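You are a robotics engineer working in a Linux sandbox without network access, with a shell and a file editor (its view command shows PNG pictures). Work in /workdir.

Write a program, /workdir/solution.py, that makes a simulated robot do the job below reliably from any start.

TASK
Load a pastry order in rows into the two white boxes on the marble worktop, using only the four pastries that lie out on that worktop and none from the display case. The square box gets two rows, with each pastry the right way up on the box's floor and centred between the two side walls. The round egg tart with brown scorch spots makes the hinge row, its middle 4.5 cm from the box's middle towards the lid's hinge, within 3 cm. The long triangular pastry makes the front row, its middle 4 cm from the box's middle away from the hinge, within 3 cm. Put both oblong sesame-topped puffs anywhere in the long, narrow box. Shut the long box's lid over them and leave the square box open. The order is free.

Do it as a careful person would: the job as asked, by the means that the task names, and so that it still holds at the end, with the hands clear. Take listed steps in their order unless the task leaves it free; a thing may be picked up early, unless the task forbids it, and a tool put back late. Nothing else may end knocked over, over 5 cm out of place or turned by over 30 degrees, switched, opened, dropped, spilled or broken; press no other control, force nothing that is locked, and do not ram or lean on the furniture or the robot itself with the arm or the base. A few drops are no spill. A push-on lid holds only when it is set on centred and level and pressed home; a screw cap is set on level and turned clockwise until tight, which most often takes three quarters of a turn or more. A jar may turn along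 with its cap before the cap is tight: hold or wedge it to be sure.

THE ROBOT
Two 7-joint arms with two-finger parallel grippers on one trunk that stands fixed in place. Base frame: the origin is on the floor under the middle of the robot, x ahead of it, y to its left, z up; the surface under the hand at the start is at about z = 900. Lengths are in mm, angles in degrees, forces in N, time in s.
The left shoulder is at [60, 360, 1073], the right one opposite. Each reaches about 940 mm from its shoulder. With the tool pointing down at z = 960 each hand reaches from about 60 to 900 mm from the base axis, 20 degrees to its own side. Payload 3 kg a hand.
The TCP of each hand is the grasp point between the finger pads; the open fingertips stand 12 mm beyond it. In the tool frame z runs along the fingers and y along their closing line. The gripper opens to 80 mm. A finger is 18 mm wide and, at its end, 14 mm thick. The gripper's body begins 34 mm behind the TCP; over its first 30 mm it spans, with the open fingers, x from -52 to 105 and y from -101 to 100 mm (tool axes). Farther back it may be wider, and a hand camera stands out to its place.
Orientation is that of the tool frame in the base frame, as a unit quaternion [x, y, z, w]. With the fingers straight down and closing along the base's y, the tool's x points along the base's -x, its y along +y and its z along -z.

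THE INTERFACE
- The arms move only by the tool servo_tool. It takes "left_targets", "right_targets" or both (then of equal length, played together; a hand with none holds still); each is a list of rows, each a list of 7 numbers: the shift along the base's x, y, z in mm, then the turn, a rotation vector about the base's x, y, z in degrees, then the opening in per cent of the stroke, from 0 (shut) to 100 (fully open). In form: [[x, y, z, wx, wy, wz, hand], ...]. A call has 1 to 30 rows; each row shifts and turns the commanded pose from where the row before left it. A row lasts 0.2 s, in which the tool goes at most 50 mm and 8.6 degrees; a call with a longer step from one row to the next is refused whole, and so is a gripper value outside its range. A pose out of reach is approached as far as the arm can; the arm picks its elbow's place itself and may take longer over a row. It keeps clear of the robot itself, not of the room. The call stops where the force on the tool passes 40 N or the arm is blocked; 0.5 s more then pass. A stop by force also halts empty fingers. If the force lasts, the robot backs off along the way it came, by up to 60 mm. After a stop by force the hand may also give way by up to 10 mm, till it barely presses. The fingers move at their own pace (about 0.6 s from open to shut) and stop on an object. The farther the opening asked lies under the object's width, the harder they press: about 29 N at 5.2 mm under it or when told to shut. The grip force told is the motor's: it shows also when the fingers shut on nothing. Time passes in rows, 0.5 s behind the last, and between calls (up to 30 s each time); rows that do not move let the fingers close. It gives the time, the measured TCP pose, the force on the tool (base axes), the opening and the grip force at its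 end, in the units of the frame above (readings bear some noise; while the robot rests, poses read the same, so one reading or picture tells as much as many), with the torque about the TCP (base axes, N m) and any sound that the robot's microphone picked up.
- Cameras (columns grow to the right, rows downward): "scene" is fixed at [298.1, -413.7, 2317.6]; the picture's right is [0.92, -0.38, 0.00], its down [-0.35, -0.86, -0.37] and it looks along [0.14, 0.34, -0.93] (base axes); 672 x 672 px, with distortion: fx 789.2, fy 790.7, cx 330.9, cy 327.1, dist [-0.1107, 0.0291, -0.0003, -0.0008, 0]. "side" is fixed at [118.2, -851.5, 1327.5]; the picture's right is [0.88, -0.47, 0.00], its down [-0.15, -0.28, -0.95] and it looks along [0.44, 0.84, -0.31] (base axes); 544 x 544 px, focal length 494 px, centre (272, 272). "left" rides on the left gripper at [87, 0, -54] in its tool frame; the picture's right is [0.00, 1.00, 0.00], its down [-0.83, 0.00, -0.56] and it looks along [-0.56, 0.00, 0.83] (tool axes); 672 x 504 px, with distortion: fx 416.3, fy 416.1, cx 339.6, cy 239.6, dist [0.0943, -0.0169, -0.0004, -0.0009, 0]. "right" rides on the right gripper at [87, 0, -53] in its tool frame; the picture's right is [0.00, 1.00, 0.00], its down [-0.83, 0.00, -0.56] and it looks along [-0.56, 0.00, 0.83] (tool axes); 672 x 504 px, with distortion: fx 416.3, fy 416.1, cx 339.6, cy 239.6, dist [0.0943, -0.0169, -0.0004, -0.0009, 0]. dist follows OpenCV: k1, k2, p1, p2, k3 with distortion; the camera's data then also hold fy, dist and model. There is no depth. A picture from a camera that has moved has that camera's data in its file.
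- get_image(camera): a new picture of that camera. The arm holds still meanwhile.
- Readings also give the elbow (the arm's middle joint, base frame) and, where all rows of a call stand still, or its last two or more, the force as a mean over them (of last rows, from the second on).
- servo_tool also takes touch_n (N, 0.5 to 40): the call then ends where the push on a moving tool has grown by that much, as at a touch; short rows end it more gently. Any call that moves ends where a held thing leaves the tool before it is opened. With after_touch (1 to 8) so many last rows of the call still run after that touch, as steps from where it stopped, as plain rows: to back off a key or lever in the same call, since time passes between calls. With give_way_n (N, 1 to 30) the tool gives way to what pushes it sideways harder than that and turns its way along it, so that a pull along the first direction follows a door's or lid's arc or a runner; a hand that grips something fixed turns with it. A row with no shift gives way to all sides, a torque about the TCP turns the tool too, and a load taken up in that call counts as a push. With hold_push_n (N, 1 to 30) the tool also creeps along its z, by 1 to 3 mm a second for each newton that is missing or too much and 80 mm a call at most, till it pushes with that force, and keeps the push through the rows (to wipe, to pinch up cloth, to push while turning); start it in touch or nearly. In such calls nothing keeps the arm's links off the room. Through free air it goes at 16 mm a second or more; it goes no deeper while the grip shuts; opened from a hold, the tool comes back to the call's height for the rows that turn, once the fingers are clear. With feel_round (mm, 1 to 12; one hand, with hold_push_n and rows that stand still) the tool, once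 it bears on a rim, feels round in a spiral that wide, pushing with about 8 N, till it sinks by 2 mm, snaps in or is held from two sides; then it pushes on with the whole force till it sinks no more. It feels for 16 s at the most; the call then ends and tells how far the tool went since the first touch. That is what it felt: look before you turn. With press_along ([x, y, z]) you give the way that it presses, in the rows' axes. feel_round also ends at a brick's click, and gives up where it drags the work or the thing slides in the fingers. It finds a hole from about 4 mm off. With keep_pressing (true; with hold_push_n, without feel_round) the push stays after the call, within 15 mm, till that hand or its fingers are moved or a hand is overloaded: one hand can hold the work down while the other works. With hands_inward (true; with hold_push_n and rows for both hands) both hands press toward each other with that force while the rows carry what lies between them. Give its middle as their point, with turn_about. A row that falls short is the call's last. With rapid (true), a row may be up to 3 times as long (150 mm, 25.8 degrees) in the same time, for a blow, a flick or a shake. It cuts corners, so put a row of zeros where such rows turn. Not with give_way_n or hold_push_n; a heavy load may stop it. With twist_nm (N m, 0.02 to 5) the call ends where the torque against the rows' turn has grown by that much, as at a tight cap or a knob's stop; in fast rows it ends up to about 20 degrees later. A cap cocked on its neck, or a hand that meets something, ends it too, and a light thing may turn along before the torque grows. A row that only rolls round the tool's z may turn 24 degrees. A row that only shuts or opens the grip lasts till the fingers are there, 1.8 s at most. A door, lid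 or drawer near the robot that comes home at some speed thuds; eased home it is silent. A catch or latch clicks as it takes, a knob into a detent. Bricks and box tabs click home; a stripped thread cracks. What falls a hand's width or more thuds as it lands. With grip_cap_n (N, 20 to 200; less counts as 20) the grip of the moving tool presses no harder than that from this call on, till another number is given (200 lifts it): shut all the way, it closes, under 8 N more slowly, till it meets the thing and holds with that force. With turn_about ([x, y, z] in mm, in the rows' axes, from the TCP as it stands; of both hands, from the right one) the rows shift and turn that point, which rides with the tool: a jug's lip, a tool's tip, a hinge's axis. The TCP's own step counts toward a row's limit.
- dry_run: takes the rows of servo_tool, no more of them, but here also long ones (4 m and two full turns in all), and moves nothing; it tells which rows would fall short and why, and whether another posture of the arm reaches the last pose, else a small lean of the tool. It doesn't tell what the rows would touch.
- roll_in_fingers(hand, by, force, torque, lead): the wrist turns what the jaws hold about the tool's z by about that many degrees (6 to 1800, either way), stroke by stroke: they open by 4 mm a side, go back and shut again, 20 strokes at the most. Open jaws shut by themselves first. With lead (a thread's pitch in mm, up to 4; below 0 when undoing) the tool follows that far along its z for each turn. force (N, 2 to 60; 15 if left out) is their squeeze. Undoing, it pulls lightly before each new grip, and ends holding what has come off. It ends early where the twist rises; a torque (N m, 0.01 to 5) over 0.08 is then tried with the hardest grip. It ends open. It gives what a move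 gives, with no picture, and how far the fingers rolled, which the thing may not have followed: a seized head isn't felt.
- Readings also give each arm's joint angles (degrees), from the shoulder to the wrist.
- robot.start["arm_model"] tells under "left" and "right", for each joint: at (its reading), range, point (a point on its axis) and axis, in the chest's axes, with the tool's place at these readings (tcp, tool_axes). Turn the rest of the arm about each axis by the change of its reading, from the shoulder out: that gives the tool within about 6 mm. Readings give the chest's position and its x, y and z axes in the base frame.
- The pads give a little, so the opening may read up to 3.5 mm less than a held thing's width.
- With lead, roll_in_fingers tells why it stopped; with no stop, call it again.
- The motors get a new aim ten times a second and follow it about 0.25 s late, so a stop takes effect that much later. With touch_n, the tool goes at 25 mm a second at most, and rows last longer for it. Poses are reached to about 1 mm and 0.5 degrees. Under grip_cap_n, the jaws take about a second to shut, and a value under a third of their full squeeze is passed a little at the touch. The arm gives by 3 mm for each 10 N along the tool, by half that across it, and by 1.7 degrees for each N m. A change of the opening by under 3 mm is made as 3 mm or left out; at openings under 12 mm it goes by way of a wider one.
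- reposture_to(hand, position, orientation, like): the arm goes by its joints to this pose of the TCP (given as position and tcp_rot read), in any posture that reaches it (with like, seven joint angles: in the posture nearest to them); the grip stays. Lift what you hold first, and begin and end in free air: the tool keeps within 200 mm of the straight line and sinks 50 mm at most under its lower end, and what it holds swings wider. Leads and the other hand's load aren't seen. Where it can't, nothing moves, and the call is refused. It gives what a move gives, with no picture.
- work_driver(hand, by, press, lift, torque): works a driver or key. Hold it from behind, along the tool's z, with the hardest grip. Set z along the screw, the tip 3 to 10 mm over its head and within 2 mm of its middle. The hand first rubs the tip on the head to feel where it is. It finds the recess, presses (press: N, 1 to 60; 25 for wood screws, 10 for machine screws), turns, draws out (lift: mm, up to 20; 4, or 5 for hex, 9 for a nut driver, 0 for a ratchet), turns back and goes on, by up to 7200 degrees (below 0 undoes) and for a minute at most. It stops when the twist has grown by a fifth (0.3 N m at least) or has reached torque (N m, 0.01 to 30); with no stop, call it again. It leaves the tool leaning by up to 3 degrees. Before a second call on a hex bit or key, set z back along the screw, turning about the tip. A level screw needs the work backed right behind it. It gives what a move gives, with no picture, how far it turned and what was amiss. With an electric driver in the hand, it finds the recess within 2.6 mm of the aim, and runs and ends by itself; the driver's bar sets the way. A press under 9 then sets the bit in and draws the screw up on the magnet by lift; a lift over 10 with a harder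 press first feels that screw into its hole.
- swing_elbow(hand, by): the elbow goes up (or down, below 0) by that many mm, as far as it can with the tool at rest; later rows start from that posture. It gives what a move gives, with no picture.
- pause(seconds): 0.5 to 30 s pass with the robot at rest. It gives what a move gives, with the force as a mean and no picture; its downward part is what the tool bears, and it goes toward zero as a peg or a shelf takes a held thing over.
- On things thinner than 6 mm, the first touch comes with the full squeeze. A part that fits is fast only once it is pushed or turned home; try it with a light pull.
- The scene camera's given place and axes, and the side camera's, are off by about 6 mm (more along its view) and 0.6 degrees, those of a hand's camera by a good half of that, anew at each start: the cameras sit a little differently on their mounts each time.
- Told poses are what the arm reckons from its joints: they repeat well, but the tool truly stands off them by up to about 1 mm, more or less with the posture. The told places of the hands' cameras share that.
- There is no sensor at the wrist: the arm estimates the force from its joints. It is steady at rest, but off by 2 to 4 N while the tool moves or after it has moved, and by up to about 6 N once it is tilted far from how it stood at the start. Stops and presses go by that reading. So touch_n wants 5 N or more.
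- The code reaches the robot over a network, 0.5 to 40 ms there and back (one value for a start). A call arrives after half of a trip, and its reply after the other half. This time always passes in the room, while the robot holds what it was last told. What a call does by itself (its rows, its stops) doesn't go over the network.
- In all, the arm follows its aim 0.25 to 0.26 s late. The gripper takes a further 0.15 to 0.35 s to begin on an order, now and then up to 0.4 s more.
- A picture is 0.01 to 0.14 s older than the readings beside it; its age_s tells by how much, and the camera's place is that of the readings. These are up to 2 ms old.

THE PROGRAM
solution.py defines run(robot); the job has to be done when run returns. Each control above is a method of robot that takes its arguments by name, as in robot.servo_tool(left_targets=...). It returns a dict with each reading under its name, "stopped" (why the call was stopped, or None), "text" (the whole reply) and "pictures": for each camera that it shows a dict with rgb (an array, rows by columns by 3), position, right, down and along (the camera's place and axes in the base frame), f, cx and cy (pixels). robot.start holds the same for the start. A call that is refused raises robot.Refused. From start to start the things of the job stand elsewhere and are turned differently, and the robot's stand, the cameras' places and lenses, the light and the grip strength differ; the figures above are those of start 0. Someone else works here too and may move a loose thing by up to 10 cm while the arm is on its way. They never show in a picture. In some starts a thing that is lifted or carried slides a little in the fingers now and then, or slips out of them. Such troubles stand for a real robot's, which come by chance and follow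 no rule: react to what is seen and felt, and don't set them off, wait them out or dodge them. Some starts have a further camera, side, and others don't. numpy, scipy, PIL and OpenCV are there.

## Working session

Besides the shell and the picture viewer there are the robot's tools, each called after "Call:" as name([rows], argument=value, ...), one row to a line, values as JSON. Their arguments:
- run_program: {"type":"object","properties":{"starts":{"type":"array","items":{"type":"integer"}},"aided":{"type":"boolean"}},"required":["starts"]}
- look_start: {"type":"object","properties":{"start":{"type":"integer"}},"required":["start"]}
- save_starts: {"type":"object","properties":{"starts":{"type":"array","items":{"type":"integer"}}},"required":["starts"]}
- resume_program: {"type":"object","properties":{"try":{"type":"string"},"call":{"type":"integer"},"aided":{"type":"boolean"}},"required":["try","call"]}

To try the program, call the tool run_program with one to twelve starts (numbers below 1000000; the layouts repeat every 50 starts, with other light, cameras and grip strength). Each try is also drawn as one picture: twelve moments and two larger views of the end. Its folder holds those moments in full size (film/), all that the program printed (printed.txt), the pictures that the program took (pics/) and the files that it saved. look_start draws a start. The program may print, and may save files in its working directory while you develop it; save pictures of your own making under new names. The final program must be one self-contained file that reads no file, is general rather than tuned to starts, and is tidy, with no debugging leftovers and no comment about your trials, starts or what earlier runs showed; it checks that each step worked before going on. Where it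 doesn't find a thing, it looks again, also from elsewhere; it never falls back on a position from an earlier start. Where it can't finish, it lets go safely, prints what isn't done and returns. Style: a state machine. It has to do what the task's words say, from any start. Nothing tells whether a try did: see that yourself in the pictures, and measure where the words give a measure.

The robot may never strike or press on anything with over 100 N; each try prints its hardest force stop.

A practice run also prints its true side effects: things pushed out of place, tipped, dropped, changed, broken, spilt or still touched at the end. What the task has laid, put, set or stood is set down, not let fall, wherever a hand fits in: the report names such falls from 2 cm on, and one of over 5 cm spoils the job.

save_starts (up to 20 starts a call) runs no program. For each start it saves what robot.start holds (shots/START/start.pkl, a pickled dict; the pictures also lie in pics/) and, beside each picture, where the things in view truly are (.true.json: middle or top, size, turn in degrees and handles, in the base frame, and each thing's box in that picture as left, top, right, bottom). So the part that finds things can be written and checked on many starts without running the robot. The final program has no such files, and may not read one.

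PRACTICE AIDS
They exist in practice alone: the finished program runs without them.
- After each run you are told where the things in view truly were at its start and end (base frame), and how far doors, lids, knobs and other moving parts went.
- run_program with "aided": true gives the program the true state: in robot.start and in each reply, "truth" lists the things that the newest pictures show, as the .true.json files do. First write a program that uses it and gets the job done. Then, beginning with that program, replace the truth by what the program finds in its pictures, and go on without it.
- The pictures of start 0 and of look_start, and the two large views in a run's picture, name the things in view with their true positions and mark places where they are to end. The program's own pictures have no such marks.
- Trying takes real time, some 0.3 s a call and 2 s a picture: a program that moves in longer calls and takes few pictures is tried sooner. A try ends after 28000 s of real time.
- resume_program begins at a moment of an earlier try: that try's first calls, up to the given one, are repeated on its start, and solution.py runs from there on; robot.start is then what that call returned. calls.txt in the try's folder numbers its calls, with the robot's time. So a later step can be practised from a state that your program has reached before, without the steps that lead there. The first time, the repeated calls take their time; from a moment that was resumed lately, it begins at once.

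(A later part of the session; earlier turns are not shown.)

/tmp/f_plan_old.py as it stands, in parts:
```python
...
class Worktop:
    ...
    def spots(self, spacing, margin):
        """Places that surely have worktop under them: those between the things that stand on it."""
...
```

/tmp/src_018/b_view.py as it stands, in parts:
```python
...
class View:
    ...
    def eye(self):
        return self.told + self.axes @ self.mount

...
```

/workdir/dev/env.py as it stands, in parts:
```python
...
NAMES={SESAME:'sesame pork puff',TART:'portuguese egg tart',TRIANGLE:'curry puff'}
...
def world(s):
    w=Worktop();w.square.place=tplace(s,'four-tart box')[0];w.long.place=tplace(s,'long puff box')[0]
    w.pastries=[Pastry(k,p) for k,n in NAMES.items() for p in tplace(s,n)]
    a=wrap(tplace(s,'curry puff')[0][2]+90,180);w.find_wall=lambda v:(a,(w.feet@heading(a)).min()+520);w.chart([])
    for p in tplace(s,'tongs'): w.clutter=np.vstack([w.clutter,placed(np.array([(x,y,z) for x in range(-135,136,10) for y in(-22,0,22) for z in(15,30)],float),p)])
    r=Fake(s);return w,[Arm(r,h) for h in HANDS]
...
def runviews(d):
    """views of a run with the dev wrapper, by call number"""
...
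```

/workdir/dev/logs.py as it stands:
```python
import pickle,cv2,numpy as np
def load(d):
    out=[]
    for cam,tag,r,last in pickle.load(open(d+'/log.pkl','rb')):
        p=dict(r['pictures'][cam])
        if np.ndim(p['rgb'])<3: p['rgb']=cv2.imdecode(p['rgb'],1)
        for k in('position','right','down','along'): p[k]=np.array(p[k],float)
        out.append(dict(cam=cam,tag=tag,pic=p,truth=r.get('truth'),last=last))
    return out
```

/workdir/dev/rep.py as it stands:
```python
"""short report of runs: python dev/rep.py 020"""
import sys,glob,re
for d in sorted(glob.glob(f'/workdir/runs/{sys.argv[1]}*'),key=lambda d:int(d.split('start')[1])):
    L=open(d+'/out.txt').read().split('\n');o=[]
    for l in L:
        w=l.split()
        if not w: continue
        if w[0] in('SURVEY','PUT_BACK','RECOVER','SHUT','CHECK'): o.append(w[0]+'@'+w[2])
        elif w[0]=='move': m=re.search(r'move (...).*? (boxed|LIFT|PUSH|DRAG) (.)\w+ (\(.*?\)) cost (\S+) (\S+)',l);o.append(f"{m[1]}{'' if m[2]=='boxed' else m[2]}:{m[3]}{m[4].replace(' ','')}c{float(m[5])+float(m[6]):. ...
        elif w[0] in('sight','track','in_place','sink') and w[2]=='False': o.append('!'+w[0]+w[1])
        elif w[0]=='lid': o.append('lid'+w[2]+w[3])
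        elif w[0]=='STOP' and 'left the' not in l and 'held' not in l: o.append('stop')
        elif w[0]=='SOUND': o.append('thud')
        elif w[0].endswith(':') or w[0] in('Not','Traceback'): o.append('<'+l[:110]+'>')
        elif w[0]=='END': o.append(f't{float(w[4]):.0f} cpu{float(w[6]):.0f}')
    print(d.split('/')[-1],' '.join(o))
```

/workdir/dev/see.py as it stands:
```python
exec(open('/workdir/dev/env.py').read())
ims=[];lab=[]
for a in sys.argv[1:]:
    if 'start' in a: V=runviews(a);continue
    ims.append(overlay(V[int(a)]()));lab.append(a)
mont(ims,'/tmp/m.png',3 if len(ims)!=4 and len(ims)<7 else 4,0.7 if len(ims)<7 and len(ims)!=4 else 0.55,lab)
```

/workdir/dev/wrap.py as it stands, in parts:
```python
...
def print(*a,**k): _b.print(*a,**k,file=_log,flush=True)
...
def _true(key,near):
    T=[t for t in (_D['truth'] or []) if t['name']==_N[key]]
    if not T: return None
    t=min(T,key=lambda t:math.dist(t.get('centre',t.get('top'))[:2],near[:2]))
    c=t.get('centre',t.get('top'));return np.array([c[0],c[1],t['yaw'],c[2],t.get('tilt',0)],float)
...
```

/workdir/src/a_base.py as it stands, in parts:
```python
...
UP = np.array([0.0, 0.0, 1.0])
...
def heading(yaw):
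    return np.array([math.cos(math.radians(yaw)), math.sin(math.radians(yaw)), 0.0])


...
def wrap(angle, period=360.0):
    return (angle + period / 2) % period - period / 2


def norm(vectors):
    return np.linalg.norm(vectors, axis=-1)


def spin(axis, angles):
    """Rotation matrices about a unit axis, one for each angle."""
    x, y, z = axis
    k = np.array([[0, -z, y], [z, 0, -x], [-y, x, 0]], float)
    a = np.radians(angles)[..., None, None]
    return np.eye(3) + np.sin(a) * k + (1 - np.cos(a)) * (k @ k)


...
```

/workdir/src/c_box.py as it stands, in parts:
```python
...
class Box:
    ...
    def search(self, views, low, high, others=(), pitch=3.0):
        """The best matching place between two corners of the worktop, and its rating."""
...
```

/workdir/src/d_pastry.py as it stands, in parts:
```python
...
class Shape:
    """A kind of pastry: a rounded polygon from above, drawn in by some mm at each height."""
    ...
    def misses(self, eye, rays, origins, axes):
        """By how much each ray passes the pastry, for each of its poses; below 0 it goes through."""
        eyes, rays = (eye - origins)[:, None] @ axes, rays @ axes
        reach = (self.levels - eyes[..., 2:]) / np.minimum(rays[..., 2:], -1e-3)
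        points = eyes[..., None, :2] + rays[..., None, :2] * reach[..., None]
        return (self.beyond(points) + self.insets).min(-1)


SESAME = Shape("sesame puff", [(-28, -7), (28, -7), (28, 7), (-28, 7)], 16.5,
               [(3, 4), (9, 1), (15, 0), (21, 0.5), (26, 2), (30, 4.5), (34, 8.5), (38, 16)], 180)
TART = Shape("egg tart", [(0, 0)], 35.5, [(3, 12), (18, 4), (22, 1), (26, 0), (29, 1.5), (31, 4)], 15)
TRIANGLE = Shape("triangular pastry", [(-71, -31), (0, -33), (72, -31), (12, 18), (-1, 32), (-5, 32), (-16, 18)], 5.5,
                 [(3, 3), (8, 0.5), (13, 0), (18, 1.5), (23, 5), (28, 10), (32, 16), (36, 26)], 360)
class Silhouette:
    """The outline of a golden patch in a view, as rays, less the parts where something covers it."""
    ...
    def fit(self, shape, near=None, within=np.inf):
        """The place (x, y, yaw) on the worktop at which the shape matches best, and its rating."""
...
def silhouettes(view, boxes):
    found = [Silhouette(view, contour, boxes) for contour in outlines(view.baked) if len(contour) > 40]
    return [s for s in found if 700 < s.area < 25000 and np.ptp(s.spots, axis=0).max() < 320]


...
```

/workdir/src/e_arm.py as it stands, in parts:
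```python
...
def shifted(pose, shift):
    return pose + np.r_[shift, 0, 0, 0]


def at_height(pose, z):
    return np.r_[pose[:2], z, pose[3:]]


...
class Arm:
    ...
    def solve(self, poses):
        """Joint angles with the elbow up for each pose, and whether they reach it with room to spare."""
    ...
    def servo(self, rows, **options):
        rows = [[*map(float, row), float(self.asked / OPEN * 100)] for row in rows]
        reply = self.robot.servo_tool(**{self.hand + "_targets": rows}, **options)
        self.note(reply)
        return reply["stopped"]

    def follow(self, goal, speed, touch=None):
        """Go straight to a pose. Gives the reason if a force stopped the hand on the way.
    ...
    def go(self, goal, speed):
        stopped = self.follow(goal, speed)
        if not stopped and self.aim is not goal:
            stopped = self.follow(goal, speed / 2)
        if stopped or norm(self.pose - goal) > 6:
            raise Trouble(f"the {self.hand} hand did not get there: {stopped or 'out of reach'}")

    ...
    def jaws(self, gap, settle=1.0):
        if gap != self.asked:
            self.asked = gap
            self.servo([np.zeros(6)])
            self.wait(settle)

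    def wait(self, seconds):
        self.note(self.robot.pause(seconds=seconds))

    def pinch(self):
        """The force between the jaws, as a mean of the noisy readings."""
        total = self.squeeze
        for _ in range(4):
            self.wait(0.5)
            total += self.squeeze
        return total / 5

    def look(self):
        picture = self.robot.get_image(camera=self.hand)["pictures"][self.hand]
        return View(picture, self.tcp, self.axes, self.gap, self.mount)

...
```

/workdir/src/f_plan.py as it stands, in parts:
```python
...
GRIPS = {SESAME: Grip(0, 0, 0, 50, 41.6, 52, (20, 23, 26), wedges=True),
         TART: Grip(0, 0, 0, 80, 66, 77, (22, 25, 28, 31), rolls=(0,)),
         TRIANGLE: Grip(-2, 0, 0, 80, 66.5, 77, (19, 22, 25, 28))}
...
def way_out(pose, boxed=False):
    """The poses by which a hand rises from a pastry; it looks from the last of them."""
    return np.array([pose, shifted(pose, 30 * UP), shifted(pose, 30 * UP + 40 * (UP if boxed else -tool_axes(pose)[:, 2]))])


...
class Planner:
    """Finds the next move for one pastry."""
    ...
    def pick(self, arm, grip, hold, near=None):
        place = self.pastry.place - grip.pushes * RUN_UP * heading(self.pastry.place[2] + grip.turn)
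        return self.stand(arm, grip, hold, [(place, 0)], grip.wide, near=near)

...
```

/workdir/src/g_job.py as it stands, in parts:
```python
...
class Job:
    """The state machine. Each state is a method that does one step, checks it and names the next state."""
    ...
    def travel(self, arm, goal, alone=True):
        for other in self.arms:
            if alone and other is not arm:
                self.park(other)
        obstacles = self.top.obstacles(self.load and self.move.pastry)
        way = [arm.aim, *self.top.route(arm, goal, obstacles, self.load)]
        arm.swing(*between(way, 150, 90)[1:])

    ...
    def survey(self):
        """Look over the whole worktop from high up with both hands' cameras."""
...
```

```bash
cd /workdir; python dev/rep.py 020
```

```text
020_start0 SURVEY@0 ses:r(-13,0)c11 ses:r(-18,-5)c26 SHUT@191 lid1[-0.0] tri:l(0,0)c5 !track#261 PUT_BACK@261 tri:l(-5,0)c6 stop triPUSH:r(0,0)c1 egg:l(-5,0)c4 PUT_BACK@352 egg:l(0,0)c4 PUT_BACK@378 stop egg:l(-9,0)c5 PUT_BACK@405 stop egg:l(-5,0)c6 CHECK@448 t596 cpu67
020_start4 SURVEY@0 ses:l(-13,0)c11 ses:l(-9,5)c17 <Traceback (most recent call last):> <    try: _run(_Count(robot))> <cv2.error: OpenCV(4.12.0) /io/opencv/modules/imgproc/src/imgwarp.cpp:1703: error: (-215:Assertion failed) !_ma> t244 cpu39
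020_start11 SURVEY@0 ses:r(-13,0)c11 ses:r(-13,0)c11 SHUT@187 thud lid0[-0.0] tri:l(0,0)c5 !track#255 PUT_BACK@255 tri:r(-5,0)c6 stop triPUSH:r(0,0)c1 egg:l(-5,0)c4 CHECK@364 t510 cpu57
020_start15 SURVEY@0 ses:l(-13,0)c11 ses:l(-25,-5)c21 stop PUT_BACK@200 ses:r(-25,-5)c22 stop PUT_BACK@277 ses:l(-18,-5)c20 stop PUT_BACK@353 ses:l(-25,-10)c32 stop PUT_BACK@419 ses:r(-25,-10)c34 ses:l(-13,0)c11 SHUT@526 thud lid0[-0.0] tri:l(0,0)c8 PUT_BACK@602 tri:l(0,5)c10 PUT_BACK@626 tri:l(0,-5)c10 PUT_BACK@650 tri:l(-5,0)c10 PUT_BACK@674 tri:l(0,0)c11 tri:l(-5,5)c11 PUT_BACK@707 tri:l(0,5)c12 PUT_BACK@729 tri:l(0,-5)c12 stop triPUSH:l(8,0)c6 CHECK@794 <Not done: 1 egg tart not in its place.> t1143 cpu186
```

```bash
cd /workdir && cat > dev/lg <<'EOF'
#!/bin/sh
# dev/lg RUN from to : log lines between call numbers
python3 - "$@" <<'P'
import sys,re
d,a,b=sys.argv[1],int(sys.argv[2]),int(sys.argv[3]);n=0
for l in open(f'/workdir/runs/{d}/out.txt'):
    m=re.search(r'(?:call |[#>~])(\d+)',l)
    if m: n=int(m[1])
    if a<=n<=b and not(len(sys.argv)>4 and l.startswith('    ')): print(re.sub(' +',' ',l.rstrip())[:170])
P
EOF
chmod +x dev/lg; tail -22 runs/020_start4/out.txt | grep -v '\^' | cut -c1-150 | tail -12; echo; dev/lg 020_start0 248 263;  dev/lg 020_start0 343 358; dev/lg 020_start0 370 380;echo; dev/lg 020_start11 243 257; echo;  dev/lg 020_start15 165 202; dev/lg 020_start15 590 630
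```

```text
  File "solution.py", line 1579, in _
    r=old(self)
  File "solution.py", line 1378, in grip
    self.load = Load(move.pastry.shape, move.pastry.place, arm.look())
  File "solution.py", line 738, in __init__
    self.pattern = {blur: sample(view.detail(blur), view.pixel(placed(self.points, place))) for blur in self.BLURS}
  File "solution.py", line 106, in sample
    values = cv2.remap(image, grid.reshape(-1, 512, 2), None, cv2.INTER_LINEAR)
cv2.error: OpenCV(4.12.0) /io/opencv/modules/imgproc/src/imgwarp.cpp:1703: error: (-215:Assertion failed) !_map1.empty() in function 'remap'


END calls 172 t 243.6 cpu 38.963737247

 sight #248 tri True 0.74 [470.8 411.9 274.1] err [-0.2 3.9 0.1] z 918 tilt 0
 >249 l [471, 414, 989, -86, 0, 0] off 0.5 0.4 el 2 F [ 0.9 -0.9 1.1] gap 80.0 sq 0.1
 sight #250 tri True 0.78 [470.7 411.5 274.1] err [-0.3 3.5 0.1] z 918 tilt 0
 >251 l [471, 413, 949, -86, 0, 0] off 0.9 0.3 el 1 F [1.2 0.9 1.9] gap 80.0 sq 0.0
 sight #252 tri True 0.75 [471.1 411.6 274.2] err [0.1 3.6 0.2] z 918 tilt 0
 >253 l [471, 414, 949, -86, 0, 0] off 0.5 0.5 el 1 F [1.4 0.9 1.7] gap 80.0 sq 0.1
GRIP call 253 t=342
 >254 l [471, 414, 919, -86, 0, 0] off 0.5 0.5 el 1 F [1.4 0.6 1.6] gap 80.0 sq 0.0
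 STOP stopped in row 1 (left hand): the held thing left the tool; the commanded pose is now the
CARRY call 257 t=348
 >258 l [471, 414, 935, -86, 0, 0] off 0.6 0.3 el 2 F [1.5 0.5 1. ] gap 66.2 sq 0.1
 track #259 True 0.48 z 923 tilt 0 err [ 1.3 10.2 4.7] z 918 tilt 0
 >260 l [471, 414, 989, -86, 0, 0] off 0.5 0.4 el 2 F [ 1.4 0.4 -0.9] gap 66.2 sq 0.1
 track #261 False 0.25 z 977 tilt 0 err [ 1.2 10.4 4.7] z 918 tilt 0
PUT_BACK call 261 t=352
 pinch 0.08 gap 66.2
 >343 l [655, 322, 952, -50, -5, 0] off 0.4 0.6 el 2 F [-0.7 0. 1.9] gap 79.7 sq 0.1
 sight #344 egg True 0.74 [656.3 320.9 -5. ] err [ 0.3 -0.1 0. ] z 915 tilt 0
 >345 l [656, 321, 952, -50, -5, 0] off 0.8 0.6 el 2 F [-0.5 0.7 1. ] gap 79.7 sq 0.1
GRIP call 345 t=456
 >346 l [656, 321, 922, -50, -5, 0] off 0.5 0.6 el 3 F [0.5 1.2 1.9] gap 79.7 sq 0.0
 STOP stopped in row 1 (left hand): the held thing left the tool; the commanded pose is now the
CARRY call 349 t=461
 STOP stopped in row 2 (left hand): the held thing left the tool; the commanded pose is now the
 >351 l [656, 321, 938, -50, -5, 0] off 0.8 0.4 el 2 F [ 1. 0.6 -0.4] gap 66.2 sq 0.9
 track #352 True 0.80 z 919 tilt 4 err [-0.7 -0.1 0. ] z 916 tilt 0
PUT_BACK call 352 t=463
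 pinch 1.30 gap 66.2
 >357 l [656, 321, 926, -50, -5, 0] off 1.9 0.4 el 3 F [0.1 1.4 4.8] gap 66.6 sq 2.3
RELEASE call 357 t=469
 >370 l [655, 322, 952, -50, 0, 0] off 0.3 0.2 el 2 F [-0.3 0.2 1.5] gap 80.0 sq 0.0
 sight #371 egg True 0.85 [655.4 321.9 -5. ] err [-0.6 0.9 0. ] z 915 tilt 0
 >372 l [655, 322, 952, -50, 0, 0] off 0.3 0.2 el 2 F [-0.2 0.3 1.2] gap 80.0 sq 0.1
GRIP call 372 t=486
 >373 l [655, 322, 922, -50, 0, 0] off 0.3 0.2 el 2 F [0.6 0.1 2.4] gap 80.0 sq 0.0
 STOP stopped in row 1 (left hand): the held thing left the tool; the commanded pose is now the
CARRY call 376 t=491
 >377 l [655, 322, 938, -50, 0, 0] off 0.8 0.2 el 2 F [-0.1 0.9 1. ] gap 65.9 sq 1.1
 track #378 True 0.85 z 919 tilt 1 err [-1.7 2.6 0. ] z 915 tilt 0
PUT_BACK call 378 t=493
 pinch 1.34 gap 65.9
 STOP stopped in row 3 (left hand): the force on the tool changed by as much as was asked; the c

 sight #243 tri True 0.76 [466.7 327.1 262.9] err [ 1.7 4.1 -0.1] z 918 tilt 0
 >244 l [467, 329, 949, -97, 0, 0] off 0.6 0.1 el 2 F [ 1.4 -1.2 1.5] gap 80.2 sq 0.1
 sight #245 tri True 0.74 [467. 326.5 263.1] err [2. 3.5 0.1] z 918 tilt 0
 >246 l [467, 328, 949, -97, 0, 0] off 0.6 0.3 el 2 F [ 1.2 -1.2 1.3] gap 80.2 sq 0.0
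GRIP call 246 t=343
 >247 l [467, 328, 919, -97, 0, 0] off 0.6 0.3 el 1 F [ 0. -1. 1.7] gap 80.2 sq 0.1
CARRY call 250 t=348
 >251 l [467, 328, 935, -97, 0, 0] off 0.6 0.3 el 1 F [ 0.3 -1.3 -1.4] gap 66.9 sq 2.9
 track #252 True 0.98 z 934 tilt 0 err [0.5 3.6 0.1] z 934 tilt 0
 STOP stopped in row 6 (left hand): the held thing left the tool; the commanded pose is now the
 >254 l [467, 328, 989, -97, 0, 0] off 0.6 0.3 el 2 F [-0.3 -0.8 -1.2] gap 66.1 sq 0.0
 track #255 False 0.02 z 988 tilt 0 err [1.5 3.1 0.1] z 918 tilt 0
PUT_BACK call 255 t=353
 pinch 0.02 gap 66.1

 sight #165 ses True 0.80 [ 538.6 -152.3 155.9] err [-4.4 1.7 0.9] z 919 tilt 0
 >166 l [539, -152, 953, -24, -25, -5] off 0.8 0.2 el 2 F [0.2 1.9 1.1] gap 49.7 sq 0.0
 sight #167 ses True 0.98 [ 538.8 -152.1 156.4] err [-4.2 1.9 1.4] z 919 tilt 0
 >168 l [539, -152, 953, -24, -25, -5] off 0.4 0.1 el 3 F [0. 2.1 1.3] gap 49.7 sq 0.2
GRIP call 168 t=264
 >169 l [539, -152, 934, -24, -25, -5] off 0.2 0.2 el 5 F [2.7 0.2 2.9] gap 49.7 sq 0.0
 >172 l [539, -152, 944, -24, -25, -5] off 0.6 0.2 el 4 F [ 1.5 1.4 -2.1] gap 44.6 sq 0.0
 sink #183 True 924.5 42.8 3.2
CARRY call 184 t=278
 >185 l [539, -152, 939, -24, -25, -5] off 0.7 0.2 el 4 F [ 0.6 1.8 -1.4] gap 42.5 sq 2.4
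 track #186 True 0.97 z 933 tilt 0 err [-5.2 1.3 0.4] z 934 tilt 0
 >187 l [522, -149, 989, -24, -25, -5] off 0.4 0.2 el 1 F [-0.3 0.9 -0.8] gap 42.5 sq 2.5
 track #188 True 0.95 z 984 tilt 0 err [-4.9 1.4 0.6] z 984 tilt 0
 ~196 l [642, -44, 996, -174, -25, -5] n 7 top 1100 off 0.5 0.1 24s gap 42.5 sq 2.1
SET_DOWN call 196 t=306
 track #197 True 0.92 z 991 tilt 0 err [3.8 0.1 1.7] z 923 tilt 0
 >198 l [642, -43, 996, -174, -25, -5] off 0.6 0.2 el 4 F [ 0.3 -0.1 1.1] gap 42.5 sq 3.0
 STOP stopped in row 9 (left hand): the force on the tool changed by as much as was asked; the c
 >199 l [642, -43, 926, -174, -25, -5] off 19.8 0.2 el 5 F [0.5 0.9 0.9] gap 42.5 sq 2.3
 >200 l [642, -43, 996, -174, -25, -5] off 0.9 0.2 el 5 F [ 0.3 0.4 -0.5] gap 42.5 sq 2.1
PUT_BACK call 200 t=312
 pinch 2.08 gap 42.5
 ~591 l [433, 377, 992, -94, 0, 0] n 4 top 1268 off 0.9 0.1 7s gap 79.6 sq 0.0
 sight #592 tri True 0.78 [432.1 375.4 265.9] err [ 0.1 3.4 -0.1] z 918 tilt 0
 >593 l [432, 377, 952, -94, 0, 0] off 1.0 0.2 el 4 F [-0.3 0.2 0.4] gap 79.6 sq 0.0
 sight #594 tri True 0.75 [432.7 375.6 266.1] err [0.7 3.6 0.1] z 918 tilt 0
 >595 l [433, 378, 952, -94, 0, 0] off 0.7 0.2 el 4 F [ 0.5 -0.3 0.4] gap 79.6 sq 0.1
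GRIP call 595 t=883
 >596 l [433, 378, 922, -94, 0, 0] off 0.5 0.2 el 4 F [2.6 1.9 3.6] gap 79.6 sq 0.1
CARRY call 599 t=888
 STOP stopped in row 2 (left hand): the held thing left the tool; the commanded pose is now the
 >601 l [433, 378, 938, -94, 0, 0] off 0.4 0.2 el 4 F [ 1.7 0.3 -0.8] gap 66.2 sq 0.1
 track #602 True 0.61 z 919 tilt 2 err [2. 5.1 1.6] z 918 tilt 0
PUT_BACK call 602 t=890
 pinch 0.04 gap 66.2
LOCATE call 606 t=895
 ~608 l [418, 392, 1031, -90, 5, 0] n 1 top 1031 off 0.2 0.3 2s gap 66.2 sq 0.0
 sight #611 tri True 0.79 [434.1 375.9 265. ] err [0.1 2.9 0. ] z 918 tilt 0
CHOOSE call 611 t=900
 move triangular pastry boxed left (0, 5) cost 2.4 7.3 [434.1 375.9 265. ] -> [604. 262.9 -12.3] cpu 1
APPROACH call 611 t=900
 ~615 l [431, 378, 992, 85, 0, 5] n 3 top 1018 off 0.5 0.3 9s gap 79.9 sq 0.1
 sight #616 tri True 0.71 [434.5 372.1 264.6] err [ 0.5 -0.9 -0.4] z 918 tilt 0
 >617 l [435, 374, 952, 85, 0, 5] off 0.9 0.3 el 3 F [0.1 1. 2.4] gap 79.9 sq 0.1
 sight #618 tri True 0.71 [435.1 372. 264.4] err [ 1.1 -1. -0.6] z 918 tilt 0
 >619 l [435, 374, 952, 84, 0, 5] off 0.7 0.4 el 3 F [0.2 0. 1. ] gap 79.9 sq 0.0
GRIP call 619 t=911
 >620 l [435, 374, 922, 84, 0, 5] off 0.6 0.4 el 3 F [0.3 1.1 2.2] gap 79.9 sq 0.0
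CARRY call 623 t=916
 STOP stopped in row 2 (left hand): the held thing left the tool; the commanded pose is now the
 >625 l [435, 374, 938, 84, 0, 5] off 0.5 0.3 el 3 F [ 2.9 0.7 -1.6] gap 65.9 sq 0.1
 track #626 True 0.71 z 921 tilt 3 err [-0.7 -3.9 -1.1] z 918 tilt 0
PUT_BACK call 626 t=918
 pinch 0.08 gap 65.9
LOCATE call 630 t=922
```

```bash
cd /workdir && dev/lg 020_start4 148 172 | tail -12; python - <<'EOF'
exec(open('dev/env.py').read())
V=runviews('020_start4');print(list(V)[-4:])
EOF
python dev/see.py 020_start4 172 020_start0 252 257 349 020_start15 599 623
```

```text
 File "solution.py", line 1378, in grip
 self.load = Load(move.pastry.shape, move.pastry.place, arm.look())
 ~~~~^^^^^^^^^^^^^^^^^^^^^^^^^^^^^^^^^^^^^^^^^^^^^^^^^^
 File "solution.py", line 738, in __init__
 self.pattern = {blur: sample(view.detail(blur), view.pixel(placed(self.points, place))) for blur in self.BLURS}
 ~~~~~~^^^^^^^^^^^^^^^^^^^^^^^^^^^^^^^^^^^^^^^^^^^^^^^^^^^^^^^^^^^
 File "solution.py", line 106, in sample
 values = cv2.remap(image, grid.reshape(-1, 512, 2), None, cv2.INTER_LINEAR)
cv2.error: OpenCV(4.12.0) /io/opencv/modules/imgproc/src/imgwarp.cpp:1703: error: (-215:Assertion failed) !_map1.empty() in function 'remap'


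END calls 172 t 243.6 cpu 38.963737247
[150, 152, 154, 172]
```

View /tmp/m.png

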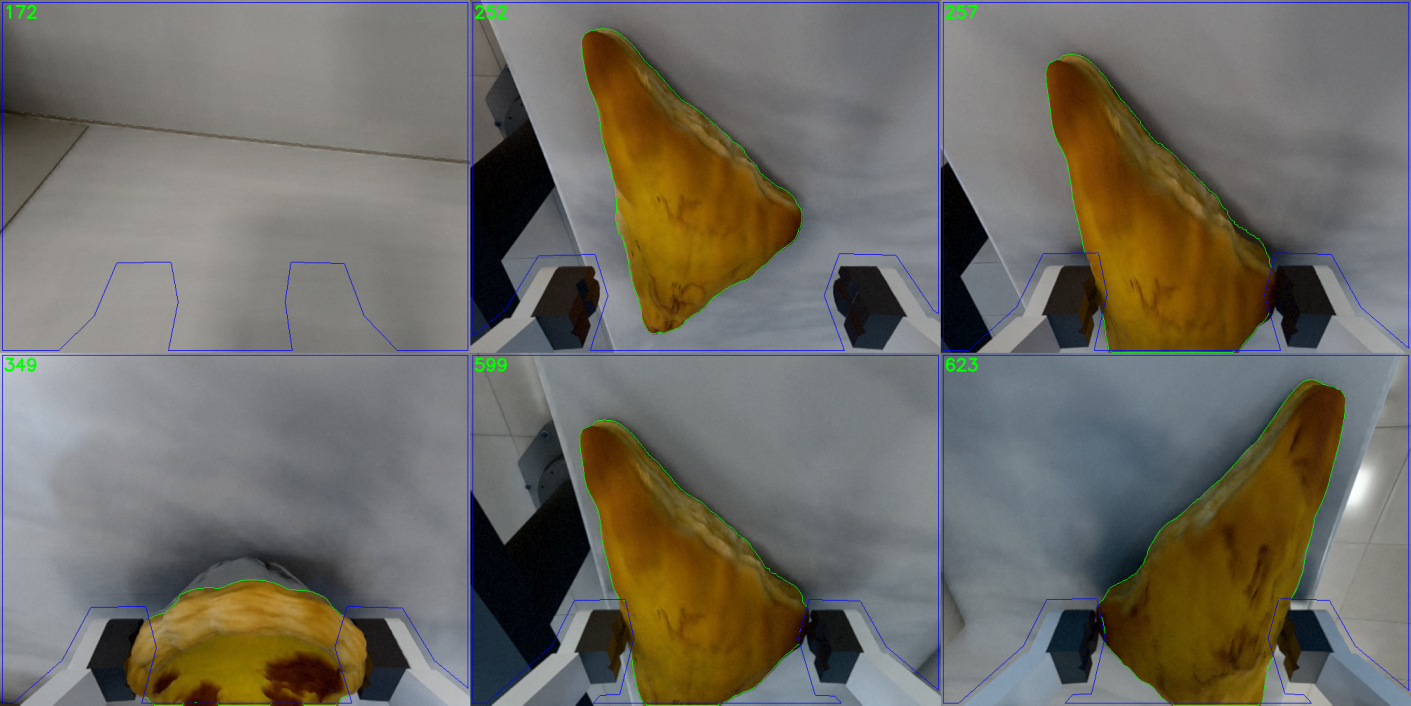

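```bash
cd /workdir && cat > dev/g4.py <<'EOF'
QUICK=True
def _run(robot):
    job=Job(robot);job.survey();top=job.top
    global print
    loud=print;print=lambda *a,**k:None
    def T(arm,p):
        arm.look();return _true(p.shape,p.place)
    try:
      for p in top.pastries[2:]:
        arm=job.arms[0];g=GRIPS[p.shape];first=True;hold=(0,0)
        for mode,gap,z,x in MODES[p.shape]:
            if first:
                pose=Planner(top,job.arms,p).pick(arm,g,hold).pose;turn=pose[3]-p.place[2]
                job.travel(arm,way_out(pose)[2])
            for _ in range(1+first):
                t=T(arm,p);p.place=np.r_[t[:2],p.place[2]+wrap(t[2]-p.place[2],360)*(p.shape is not TART)]
                pose=shifted(g.pose(p.place,z,turn,hold),heading(p.place[2]+turn*(p.shape is TART))*(x-g.x))
                if mode=='w': arm.asked=gap
                arm.follow(at_height(pose,953),60)
            first=False
            if t[4]>20: loud('tipped');break
            o=[]
            if mode=='w':
                arm.follow(at_height(pose,945 if p.shape is TART else 938),20);arm.wait(0.5);arm.asked+=1.0;o=[arm.gap];f0=arm.support;n=round((arm.aim[2]-pose[2])/2.5);F=[]
                for _ in range(n):
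                    arm.servo([[0,0,(pose[2]-arm.aim[2])/n,0,0,0]]);F.append(f'{arm.support-f0:.0f}/{arm.squeeze:.0f}')
                    if arm.support-f0>12: break
                o+=F;arm.aim=arm.pose
            else:
                arm.follow(pose,60);arm.jaws(gap,2.0)
            o.append(f'| {arm.gap} {arm.pinch():.1f}');t0=t;t=T(arm,p);o.append(f'dx {(t-t0)[:2]@heading(p.place[2])[:2]:.0f} z{t[3]-900:.0f} tilt {t[4]:.0f} |')
            arm.follow(shifted(arm.aim,16*UP),50)
            d=np.r_[heading(pose[3])*20,0,0,0];arm.servo([d,-d,-d,d]);arm.aim=arm.pose;o.append(f'{arm.pinch():.1f}')
            t=T(arm,p)
            loud(p.shape.name[:3],mode,gap,z,x,':',*o,f"dz {t[3]-916-p.shape.size[2]/2:.0f} tilt {t[4]:.0f}")
            arm.follow(at_height(pose,pose[2]+2),40);arm.jaws(80,0.5);arm.follow(at_height(pose,953),100)
        arm.go(way_out(pose)[2],90)
    finally: print=loud
MODES={TART:[('w',67,21,0),('w',66,21,0),('w',65,21,0),('w',64,21,0),('w',65,19,0),('w',65,24,0),('w',65,21,3),('c',66,21,0),('c',66,19,0),('w',66,21,0)],
TRIANGLE:[('w',66,16,x) for x in(-12,-8,-4,0,4)]+[('w',64,16,-3),('w',68,16,-3),('w',66,14,-3),('w',66,19,-3),('c',66,16,-3),('c',66,14,-3),('w',66,16,-3)]}
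EOF
dev/mk "$(cat dev/g4.py)"
```

```text
built
```

Call:
run_program(starts=[0,11], aided=true)

```text
start 0: the program ran to its end; ended at 547 s after 638 calls; force stops 0; side effects: none; picture: runs/021_start0/film.png
truly, at the start (base frame, mm): portuguese egg tart middle [656.0, 321.0, 915.0], turned -117.0 degrees; four-tart box top [636.0, 88.0, 901.0], turned -86.0 degrees; curry puff middle [471.0, 408.0, 918.0], turned -86.0 degrees; sesame pork puff middle [664.0, -48.0, 919.0], turned -162.0 degrees; long puff box top [705.0, -308.0, 901.0], turned -86.0 degrees; sesame pork puff middle [474.0, -285.0, 919.0], turned -87.0 degrees; long puff box lid middle [762.0, -304.0, 1008.0], turned to 98.0 degrees (shut 0.0, open 115.0); four-tart box lid middle [767.0, 97.0, 1038.0], turned to 115.0 degrees (shut 0.0, open 115.0); four-tart box middle [636.0, 88.0, 925.0], turned -86.0 degrees; long puff box middle [705.0, -308.0, 926.0], turned -86.0 degrees
truly, at the end (base frame, mm): portuguese egg tart middle [653.0, 321.0, 915.0], turned -120.0 degrees; four-tart box top [636.0, 88.0, 901.0], turned -86.0 degrees; curry puff middle [488.0, 411.0, 918.0], turned -82.0 degrees; sesame pork puff middle [664.0, -48.0, 919.0], turned -162.0 degrees; long puff box top [705.0, -308.0, 901.0], turned -86.0 degrees; sesame pork puff middle [474.0, -285.0, 919.0], turned -87.0 degrees; long puff box lid middle [762.0, -304.0, 1008.0], turned to 98.0 degrees (shut 0.0, open 115.0); deep steel pan middle [636.0, 364.0, 713.0], turned -86.0 degrees; tea bag sachet middle [685.0, 708.0, 910.0], turned -86.0 degrees; four-tart box middle [636.0, 88.0, 925.0], turned -86.0 degrees; tea bag sachet middle [760.0, 713.0, 910.0], turned -84.0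 degrees; four-tart box lid middle [767.0, 97.0, 1038.0], turned to 115.0 degrees (shut 0.0, open 115.0); tea bag sachet middle [679.0, 788.0, 910.0], turned -87.0 degrees; wooden tea box middle [717.0, 790.0, 930.0], turned -86.0 degrees
truly, parts that move: long puff box lid turns from 0 (shut) to 115 (open) degrees: 98 at the start, 98 to 98 on the way, 98 at the end; four-tart box lid turns from 0 (shut) to 115 (open) degrees: 115 at the start, 115 to 115 on the way, 115 at the end

start 11: the program ran to its end; ended at 561 s after 639 calls; force stops 0; side effects: none; picture: runs/021_start11/film.png
truly, at the start (base frame, mm): portuguese egg tart middle [657.0, 243.0, 915.0], turned 12.0 degrees; four-tart box top [568.0, 18.0, 901.0], turned -97.0 degrees; curry puff middle [465.0, 323.0, 918.0], turned -97.0 degrees; sesame pork puff middle [410.0, -244.0, 919.0], turned 119.0 degrees; long puff box top [559.0, -384.0, 901.0], turned -97.0 degrees; sesame pork puff middle [352.0, -399.0, 919.0], turned 176.0 degrees; long puff box lid middle [616.0, -391.0, 1008.0], turned to 98.0 degrees (shut 0.0, open 115.0); four-tart box lid middle [698.0, 2.0, 1038.0], turned to 115.0 degrees (shut 0.0, open 115.0); four-tart box middle [568.0, 18.0, 925.0], turned -97.0 degrees; long puff box middle [559.0, -384.0, 926.0], turned -97.0 degrees; tongs middle [487.0, -603.0, 915.0], turned -7.0 degrees
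truly, at the end (base frame, mm): portuguese egg tart middle [658.0, 248.0, 915.0], turned 16.0 degrees; four-tart box top [568.0, 18.0, 901.0], turned -97.0 degrees; curry puff middle [475.0, 322.0, 918.0], turned -91.0 degrees; sesame pork puff middle [410.0, -244.0, 919.0], turned 119.0 degrees; long puff box top [559.0, -384.0, 901.0], turned -97.0 degrees; sesame pork puff middle [352.0, -399.0, 919.0], turned 176.0 degrees; long puff box lid middle [616.0, -391.0, 1008.0], turned to 98.0 degrees (shut 0.0, open 115.0); four-tart box middle [568.0, 18.0, 925.0], turned -97.0 degrees; four-tart box lid middle [698.0, 2.0, 1038.0], turned to 115.0 degrees (shut 0.0, open 115.0); tea bag sachet middle [735.0, 614.0, 910.0], turned -97.0 degrees; tea bag sachet middle [809.0, 605.0, 910.0], turned -95.0 degrees
truly, parts that move: long puff box lid turns from 0 (shut) to 115 (open) degrees: 98 at the start, 98 to 98 on the way, 98 at the end; four-tart box lid turns from 0 (shut) to 115 (open) degrees: 115 at the start, 115 to 115 on the way, 115 at the end
```

```bash
cd /workdir && cat runs/021_start*/out.txt | grep -v found | cut -c1-220
```

```text
SURVEY call 0 t=0
egg w 67 21 0 : 66.9 0/0 1/0 7/1 4/2 1/1 1/1 1/1 1/1 0/2 -0/1 | 67.2 0.7 dx 0 z15 tilt 0 | 0.8 dz -0 tilt 0
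egg w 66 21 0 : 65.9 0/0 1/0 3/1 7/1 2/2 2/1 2/2 3/2 2/2 2/1 | 66.6 0.7 dx 3 z15 tilt 0 | 1.0 dz -0 tilt 0
egg w 65 21 0 : 65.0 0/0 2/1 5/1 7/2 4/3 3/3 2/2 2/2 2/2 2/2 | 65.6 1.4 dx 0 z15 tilt 0 | 1.3 dz -0 tilt 0
egg w 64 21 0 : 64.0 0/0 1/1 4/1 6/2 6/2 4/2 3/3 2/2 3/2 3/2 | 64.6 1.7 dx -1 z15 tilt 0 | 1.5 dz -0 tilt 0
egg w 65 19 0 : 65.0 0/0 2/1 4/1 6/2 3/2 2/2 2/1 3/2 2/2 2/2 | 65.6 1.4 dx 0 z15 tilt 0 | 1.1 dz -0 tilt 0
egg w 65 24 0 : 65.0 -0/0 1/1 2/1 5/2 1/2 1/2 1/2 3/2 | 65.9 1.4 dx 0 z15 tilt 0 | 1.4 dz -0 tilt 0
egg w 65 21 3 : 65.0 0/0 1/0 5/1 7/2 4/3 3/2 2/2 2/1 2/1 3/1 | 65.6 1.4 dx -1 z15 tilt 0 | 0.9 dz -0 tilt 0
egg c 66 21 0 : | 65.3 1.0 dx 0 z15 tilt 0 | 1.4 dz -0 tilt 0
egg c 66 19 0 : | 65.6 1.2 dx 0 z15 tilt 1 | 1.3 dz -0 tilt 1
egg w 66 21 0 : 65.9 0/0 1/0 3/2 8/1 2/2 3/2 2/2 2/2 2/2 1/1 | 66.6 0.7 dx 0 z15 tilt 0 | 0.9 dz -0 tilt 0
tri w 66 16 -12 : 65.9 0/0 0/0 -1/0 1/0 3/1 5/2 6/2 5/1 7/3 | 67.2 2.2 dx 0 z18 tilt 0 | 2.0 dz -1 tilt 0
tri w 66 16 -8 : 65.6 -1/0 -1/0 1/0 6/0 1/1 4/2 5/2 5/3 2/2 | 66.6 2.0 dx 1 z18 tilt 0 | 2.5 dz -1 tilt 0
tri w 66 16 -4 : 65.9 -0/0 -0/0 -1/0 2/0 3/2 3/1 7/2 6/3 3/3 | 67.2 2.5 dx 0 z18 tilt 0 | 2.1 dz -1 tilt 0
tri w 66 16 0 : 65.6 -0/0 -0/0 2/0 3/0 4/1 10/2 4/2 6/2 2/3 | 66.6 2.3 dx -1 z18 tilt 0 | 2.2 dz 0 tilt 0
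tri w 66 16 4 : 65.6 0/0 1/0 1/0 4/0 6/1 6/1 4/3 7/2 3/3 | 66.6 2.6 dx 0 z18 tilt 0 | 2.3 dz -2 tilt 0
tri w 64 16 -3 : 64.0 -0/0 0/0 1/0 6/0 1/1 5/2 10/2 7/3 3/4 | 65.6 3.2 dx 0 z18 tilt 0 | 2.9 dz -1 tilt 0
tri w 68 16 -3 : 67.8 -0/0 0/0 0/0 1/0 5/1 10/1 6/1 6/2 5/4 | 69.1 2.0 dx 0 z18 tilt 0 | 1.4 dz -2 tilt 11
tri w 66 14 -3 : 65.6 0/0 0/0 0/0 3/1 6/1 5/1 7/2 9/3 3/4 3/2 | 66.6 2.4 dx 0 z18 tilt 0 | 2.4 dz -1 tilt 0
tri w 66 19 -3 : 65.9 0/0 -0/0 -1/0 1/1 4/1 7/1 7/3 6/2 | 66.6 1.9 dx -0 z17 tilt 2 | 0.0 dz -16 tilt 0
tri c 66 16 -3 : | 66.2 2.3 dx 0 z18 tilt 0 | 2.1 dz 0 tilt 0
tri c 66 14 -3 : | 64.6 3.4 dx -1 z18 tilt 0 | 3.2 dz 0 tilt 0
tri w 66 16 -3 : 65.6 0/0 -0/0 -0/0 2/0 4/1 6/2 9/2 7/2 3/4 | 66.9 2.5 dx -0 z18 tilt 0 | 2.2 dz -1 tilt 0
END calls 638 t 546.6 cpu 3.81307231
SURVEY call 0 t=0
egg w 67 21 0 : 66.9 0/0 1/1 3/1 8/2 2/1 1/1 2/1 1/2 2/2 2/1 | 67.3 1.0 dx 0 z15 tilt 0 | 0.6 dz -2 tilt 0
egg w 66 21 0 : 66.1 -0/0 2/1 4/1 7/2 2/2 3/2 3/1 2/1 2/1 2/1 | 66.5 1.1 dx -1 z15 tilt 0 | 0.7 dz -0 tilt 0
egg w 65 21 0 : 65.0 0/0 2/1 4/1 6/2 1/3 2/2 3/3 3/2 3/2 2/2 | 65.4 1.7 dx 1 z15 tilt 0 | 1.2 dz -0 tilt 0
egg w 64 21 0 : 63.8 0/0 2/1 4/2 6/2 2/3 2/2 1/2 1/2 1/2 1/2 | 64.6 1.6 dx 0 z15 tilt 0 | 1.6 dz -0 tilt 0
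egg w 65 19 0 : 65.0 -0/0 2/1 5/2 9/2 3/2 2/2 2/2 3/2 2/1 1/2 | 65.4 1.4 dx 0 z16 tilt 0 | 1.2 dz -0 tilt 0
egg w 65 24 0 : 65.0 0/0 1/1 5/1 6/2 2/2 0/2 0/2 1/2 | 65.7 1.6 dx 1 z15 tilt 0 | 1.4 dz -0 tilt 0
egg w 65 21 3 : 65.0 0/0 2/1 5/2 7/2 3/3 3/2 2/1 3/2 3/2 3/2 | 65.4 1.4 dx 0 z15 tilt 0 | 1.2 dz -0 tilt 0
egg c 66 21 0 : | 66.1 0.8 dx 0 z15 tilt 0 | 0.9 dz -0 tilt 0
egg c 66 19 0 : | 66.1 0.8 dx 0 z15 tilt 0 | 0.7 dz -0 tilt 0
egg w 66 21 0 : 66.1 0/0 1/0 3/0 6/2 6/2 4/2 4/2 4/2 3/2 5/2 | 66.5 1.5 dx 1 z15 tilt 0 | 1.1 dz -0 tilt 0
tri w 66 16 -12 : 66.1 0/0 -0/0 -0/0 3/1 6/2 6/2 7/3 5/4 4/3 | 66.9 2.9 dx 0 z18 tilt 0 | 3.1 dz -1 tilt 0
tri w 66 16 -8 : 65.7 -1/0 -1/0 2/0 3/1 6/2 6/2 6/2 7/2 2/3 | 67.3 3.2 dx 0 z18 tilt 0 | 3.1 dz 0 tilt 0
tri w 66 16 -4 : 65.7 0/0 -2/0 -0/1 2/1 2/1 2/2 8/3 6/3 3/4 | 66.9 3.4 dx -1 z18 tilt 0 | 3.2 dz -1 tilt 0
tri w 66 16 0 : 65.7 0/0 -0/0 -0/0 4/1 5/1 8/2 8/2 7/4 5/4 | 66.9 3.0 dx -1 z18 tilt 0 | 3.1 dz -2 tilt 0
tri w 66 16 4 : 65.7 -1/0 -1/0 -0/0 1/0 2/1 8/3 9/2 8/4 4/4 | 66.9 3.5 dx -0 z18 tilt 0 | 3.4 dz -1 tilt 0
tri w 64 16 -3 : 63.5 -0/0 1/0 3/0 5/1 4/1 7/2 8/2 8/4 4/5 | 65.4 4.5 dx 1 z18 tilt 0 | 4.3 dz -1 tilt 0
tri w 68 16 -3 : 67.6 0/0 -0/0 -1/0 1/0 4/1 6/1 8/3 6/3 3/3 | 68.8 2.3 dx 1 z18 tilt 0 | 2.0 dz -1 tilt 0
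tri w 66 14 -3 : 66.1 -2/0 -1/0 -1/0 2/1 4/2 4/2 6/2 9/3 3/3 4/3 | 66.9 2.9 dx -0 z18 tilt 0 | 3.1 dz 0 tilt 0
tri w 66 19 -3 : 65.7 1/0 -1/0 -0/0 2/1 8/1 6/1 6/2 4/4 | 66.9 3.1 dx 0 z18 tilt 0 | 3.0 dz 0 tilt 0
tri c 66 16 -3 : | 66.9 3.3 dx -0 z18 tilt 0 | 2.9 dz 0 tilt 0
tri c 66 14 -3 : | 66.5 3.2 dx 0 z18 tilt 0 | 3.0 dz 0 tilt 0
tri w 66 16 -3 : 65.7 1/0 0/0 2/0 10/0 8/1 6/1 7/3 6/3 4/5 | 66.9 3.9 dx -0 z18 tilt 0 | 3.0 dz -1 tilt 0
END calls 639 t 561.5 cpu 3.647137735
```

```bash
cd /workdir && export OMP_NUM_THREADS=1 OPENBLAS_NUM_THREADS=1
cat > dev/tune.py <<'EOF'
exec(open('dev/env.py').read())
from scipy.optimize import least_squares
D={k:[] for k in NAMES}
for d in sorted(sum([glob.glob(f'runs/{a}*') for a in sys.argv[1:]],[])):
    s=int(d.split('start')[1])%50;w,_=world(s);cnt=Counter()
    for n,l in runviews(d).items():
        if l.tag not in('approach','locate','check','measure'): continue
        v=l();S=silhouettes(v,w.boxes)
        for k,name in NAMES.items():
            for t in v.truth:
                if t['name']!=name or t['tilt']>3 or norm(v.eye-t['centre'])>420: continue
                c=[q for q in S if norm(q.spots.mean(0)[:2]-t['centre'][:2])<35 and len(q.rays)>25]
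                key=(k,*np.round((v.eye-t['centre'])/30))
                if c and not cnt[key]: cnt[key]+=1;D[k].append((c[0],np.r_[t['centre'][:2],t['yaw']],l.tag,s,n,t['size'][0]))
import copyreg
pickle.dump({k.name:[(x[0].__dict__,)+x[1:] for x in v] for k,v in D.items()},open('/tmp/sil.pkl','wb'));print({k.name:len(v) for k,v in D.items()})
EOF
cat > dev/tune2.py <<'EOF'
exec(open('dev/env.py').read())
from scipy.optimize import least_squares
D=pickle.load(open('/tmp/sil.pkl','rb'))
def mk(d): s=Silhouette.__new__(Silhouette);s.__dict__=d;return s
def stats(sh,L):
    E=[]
    for s,p,tag,*r in L:
        q,rt=s.fit(sh,p,15)
        if q is None: continue
        e=(np.r_[(q-p)[:2],0]@spin(UP,p[2]))[:2];u=(s.eye-np.r_[p[:2],0])[:2]
        E.append([*e,0 if sh.symmetry<90 else wrap(q[2]-p[2],sh.symmetry),(q-p)[:2]@u/norm(u),rt,s.floor>900,tag=='approach'])
    E=np.array(E)
    for m,nm in(((E[:,5]==0)&(E[:,6]==1),'hover'),((E[:,5]==0)&(E[:,6]==0),'far'),(E[:,5]==1,'box')):
        if m.any(): print('  ',nm,m.sum(),'mean',E[m,:5].mean(0).round(1),'sd',E[m,:4].std(0).round(1),'max',abs(E[m,:3]).max(0).round(1),'rt',np.percentile(E[m,4],[0,20,50]).round(2))
def prof(sh,x): return list(zip(sh.levels,x))
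B={SESAME:(lambda x:Shape('s',[(-x[0],-x[1]),(x[0],-x[1]),(x[0],x[1]),(-x[0],x[1])],x[2],prof(SESAME,x[3:]),180),np.r_[CS,SESAME.insets]) if 0 else None}
import re
src=open('src/d_pastry.py').read()
def args(n): return eval(re.search(n+r' = Shape(\(.*?, \d+\))\n',src,re.S)[1])
for n,sh in(('SESAME',SESAME),('TART',TART),('TRIANGLE',TRIANGLE)):
    L=[(mk(x[0]),)+x[1:] for x in D[sh.name]];nm,C,r,P,sy=args(n);C=np.array(C,float)
    c0=C[2] if sh is SESAME else C.ravel() if sh is TRIANGLE else np.zeros(0);k=len(c0)
    def build(x): return Shape(nm,np.sign(C)*x[:2] if sh is SESAME else x[:k].reshape(-1,2) if k else C,x[k],prof(sh,x[k+1:]),sy)
    x0=np.r_[c0,r,sh.insets]
    def res(x):
        b=build(x);return np.concatenate([b.misses(s.eye,s.rays,np.r_[p[:2],s.floor][None],spin(UP,p[2])[None])[0]/s.blur for s,p,*_ in L]+[(x-x0)*1.0,np.diff((x-x0)[k+1:])*2])
    print(n);stats(sh,L);x=x0.copy()
    for it in range(4):
        r0=res(x);J=np.array([(res(x+e*.67)-res(x-e*.67))/1.34 for e in np.eye(len(x))]).T;W=1/(1+r0**2);W[-(2*len(x)-k-2):]=1
        x-=np.linalg.solve(J.T@(J*W[:,None]),J.T@(W*r0))
    print('  ',x[:k].round(1).tolist(),x[k].round(1),[(int(a),round(float(b),1)) for a,b in prof(sh,x[k+1:])]);stats(build(x),L)
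EOF
python dev/tune.py 018 020 && python dev/tune2.py
```

```text
{'sesame puff': 62, 'egg tart': 21, 'triangular pastry': 51}
SESAME
   hover 34 mean [2.1 0.3 0.5 3.4 0.8] sd [3.9 0.8 1.  2.8] max [11.6  2.2  4.7] rt [0.29 0.75 0.84]
   far 17 mean [2.1 0.1 0.  2.5 0.8] sd [2.3 2.3 0.9 2.7] max [6.9 6.9 2.1] rt [0.4  0.64 0.85]
   box 11 mean [ 1.   0.1 -0.5 -0.4  0.6] sd [0.8 1.4 2.6 1.3] max [2.3 2.6 8.5] rt [0.22 0.54 0.63]
   [27.8, 7.3] 15.6 [(3, 0.9), (9, -1.1), (15, -1.0), (21, -0.5), (26, 1.7), (30, 6.3), (34, 11.9), (38, 18.8)]
   hover 34 mean [1.3 0.3 0.5 0.4 0.9] sd [1.6 1.3 1.7 2.1] max [5.1 4.2 7.4] rt [0.3  0.84 0.93]
   far 17 mean [1.8 0.1 0.2 0.8 0.8] sd [1.2 1.7 0.9 2.3] max [4.5 4.3 1.9] rt [0.41 0.65 0.91]
   box 11 mean [ 0.9  0.3  0.5 -0.4  0.7] sd [1.1 1.8 3.3 1.8] max [2.7 3.3 8.1] rt [0.24 0.57 0.7 ]
TART
   hover 8 mean [-0.2  0.5  0.   0.9  0.8] sd [0.3 1.  0.  0.7] max [0.7 2.  0. ] rt [0.72 0.77 0.88]
   far 3 mean [ 0.3  0.   0.  -0.3  0.7] sd [1.3 1.3 0.  1.5] max [2.2 1.8 0. ] rt [0.46 0.57 0.75]
   box 10 mean [0.3 0.2 0.  0.3 0.7] sd [1.  1.1 0.  1. ] max [1.9 1.8 0. ] rt [0.37 0.67 0.7 ]
   [] 35.8 [(3, 13.2), (18, 4.0), (22, -0.1), (26, -0.5), (29, 1.6), (31, 3.8)]
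   hover 8 mean [0.1 0.5 0.  0.1 0.9] sd [0.3 0.5 0.  0.7] max [0.5 1.2 0. ] rt [0.9  0.92 0.95]
   far 3 mean [ 0.3  0.1  0.  -0.9  0.7] sd [1.9 1.7 0.  1.6] max [2.9 2.3 0. ] rt [0.45 0.59 0.81]
   box 10 mean [ 0.6  0.1  0.  -0.3  0.8] sd [1.1 1.1 0.  1.1] max [2.3 2.3 0. ] rt [0.46 0.81 0.84]
TRIANGLE
   hover 13 mean [-2.4  0.5 -0.2  2.7  0.7] sd [2.  0.5 0.3 1.5] max [4.4 1.5 0.7] rt [0.62 0.71 0.74]
   far 6 mean [-1.7  0.2  0.3  1.3  0.7] sd [1.6 1.  1.1 1.9] max [3.6 1.8 2.8] rt [0.2  0.77 0.77]
   box 32 mean [-2.2  0.4  1.4  1.8  0.5] sd [2.3 1.7 5.2 2.5] max [ 9.5  4.2 29.6] rt [0.06 0.39 0.52]
   [-72.1, -31.1, 0.6, -33.7, 72.8, -31.7, 12.0, 18.8, -1.9, 31.4, -6.8, 32.1, -18.8, 21.0] 4.9 [(3, 0.3), (8, -0.5), (13, -0.1), (18, 2.6), (23, 5.7), (28, 10.9), (32, 16.6), (36, 26.4)]
   hover 13 mean [ 0.  -0.1 -0.1  0.5  0.8] sd [0.7 0.5 0.3 0.6] max [1.6 0.7 0.5] rt [0.71 0.75 0.81]
   far 6 mean [0.1 0.  0.1 0.1 0.7] sd [0.4 0.9 0.6 0.5] max [0.7 1.7 1.5] rt [0.2  0.81 0.83]
   box 32 mean [-0.6 -0.   1.1  0.5  0.6] sd [2.2 1.1 4.8 2.2] max [11.1  4.  27.2] rt [0.06 0.43 0.59]
```

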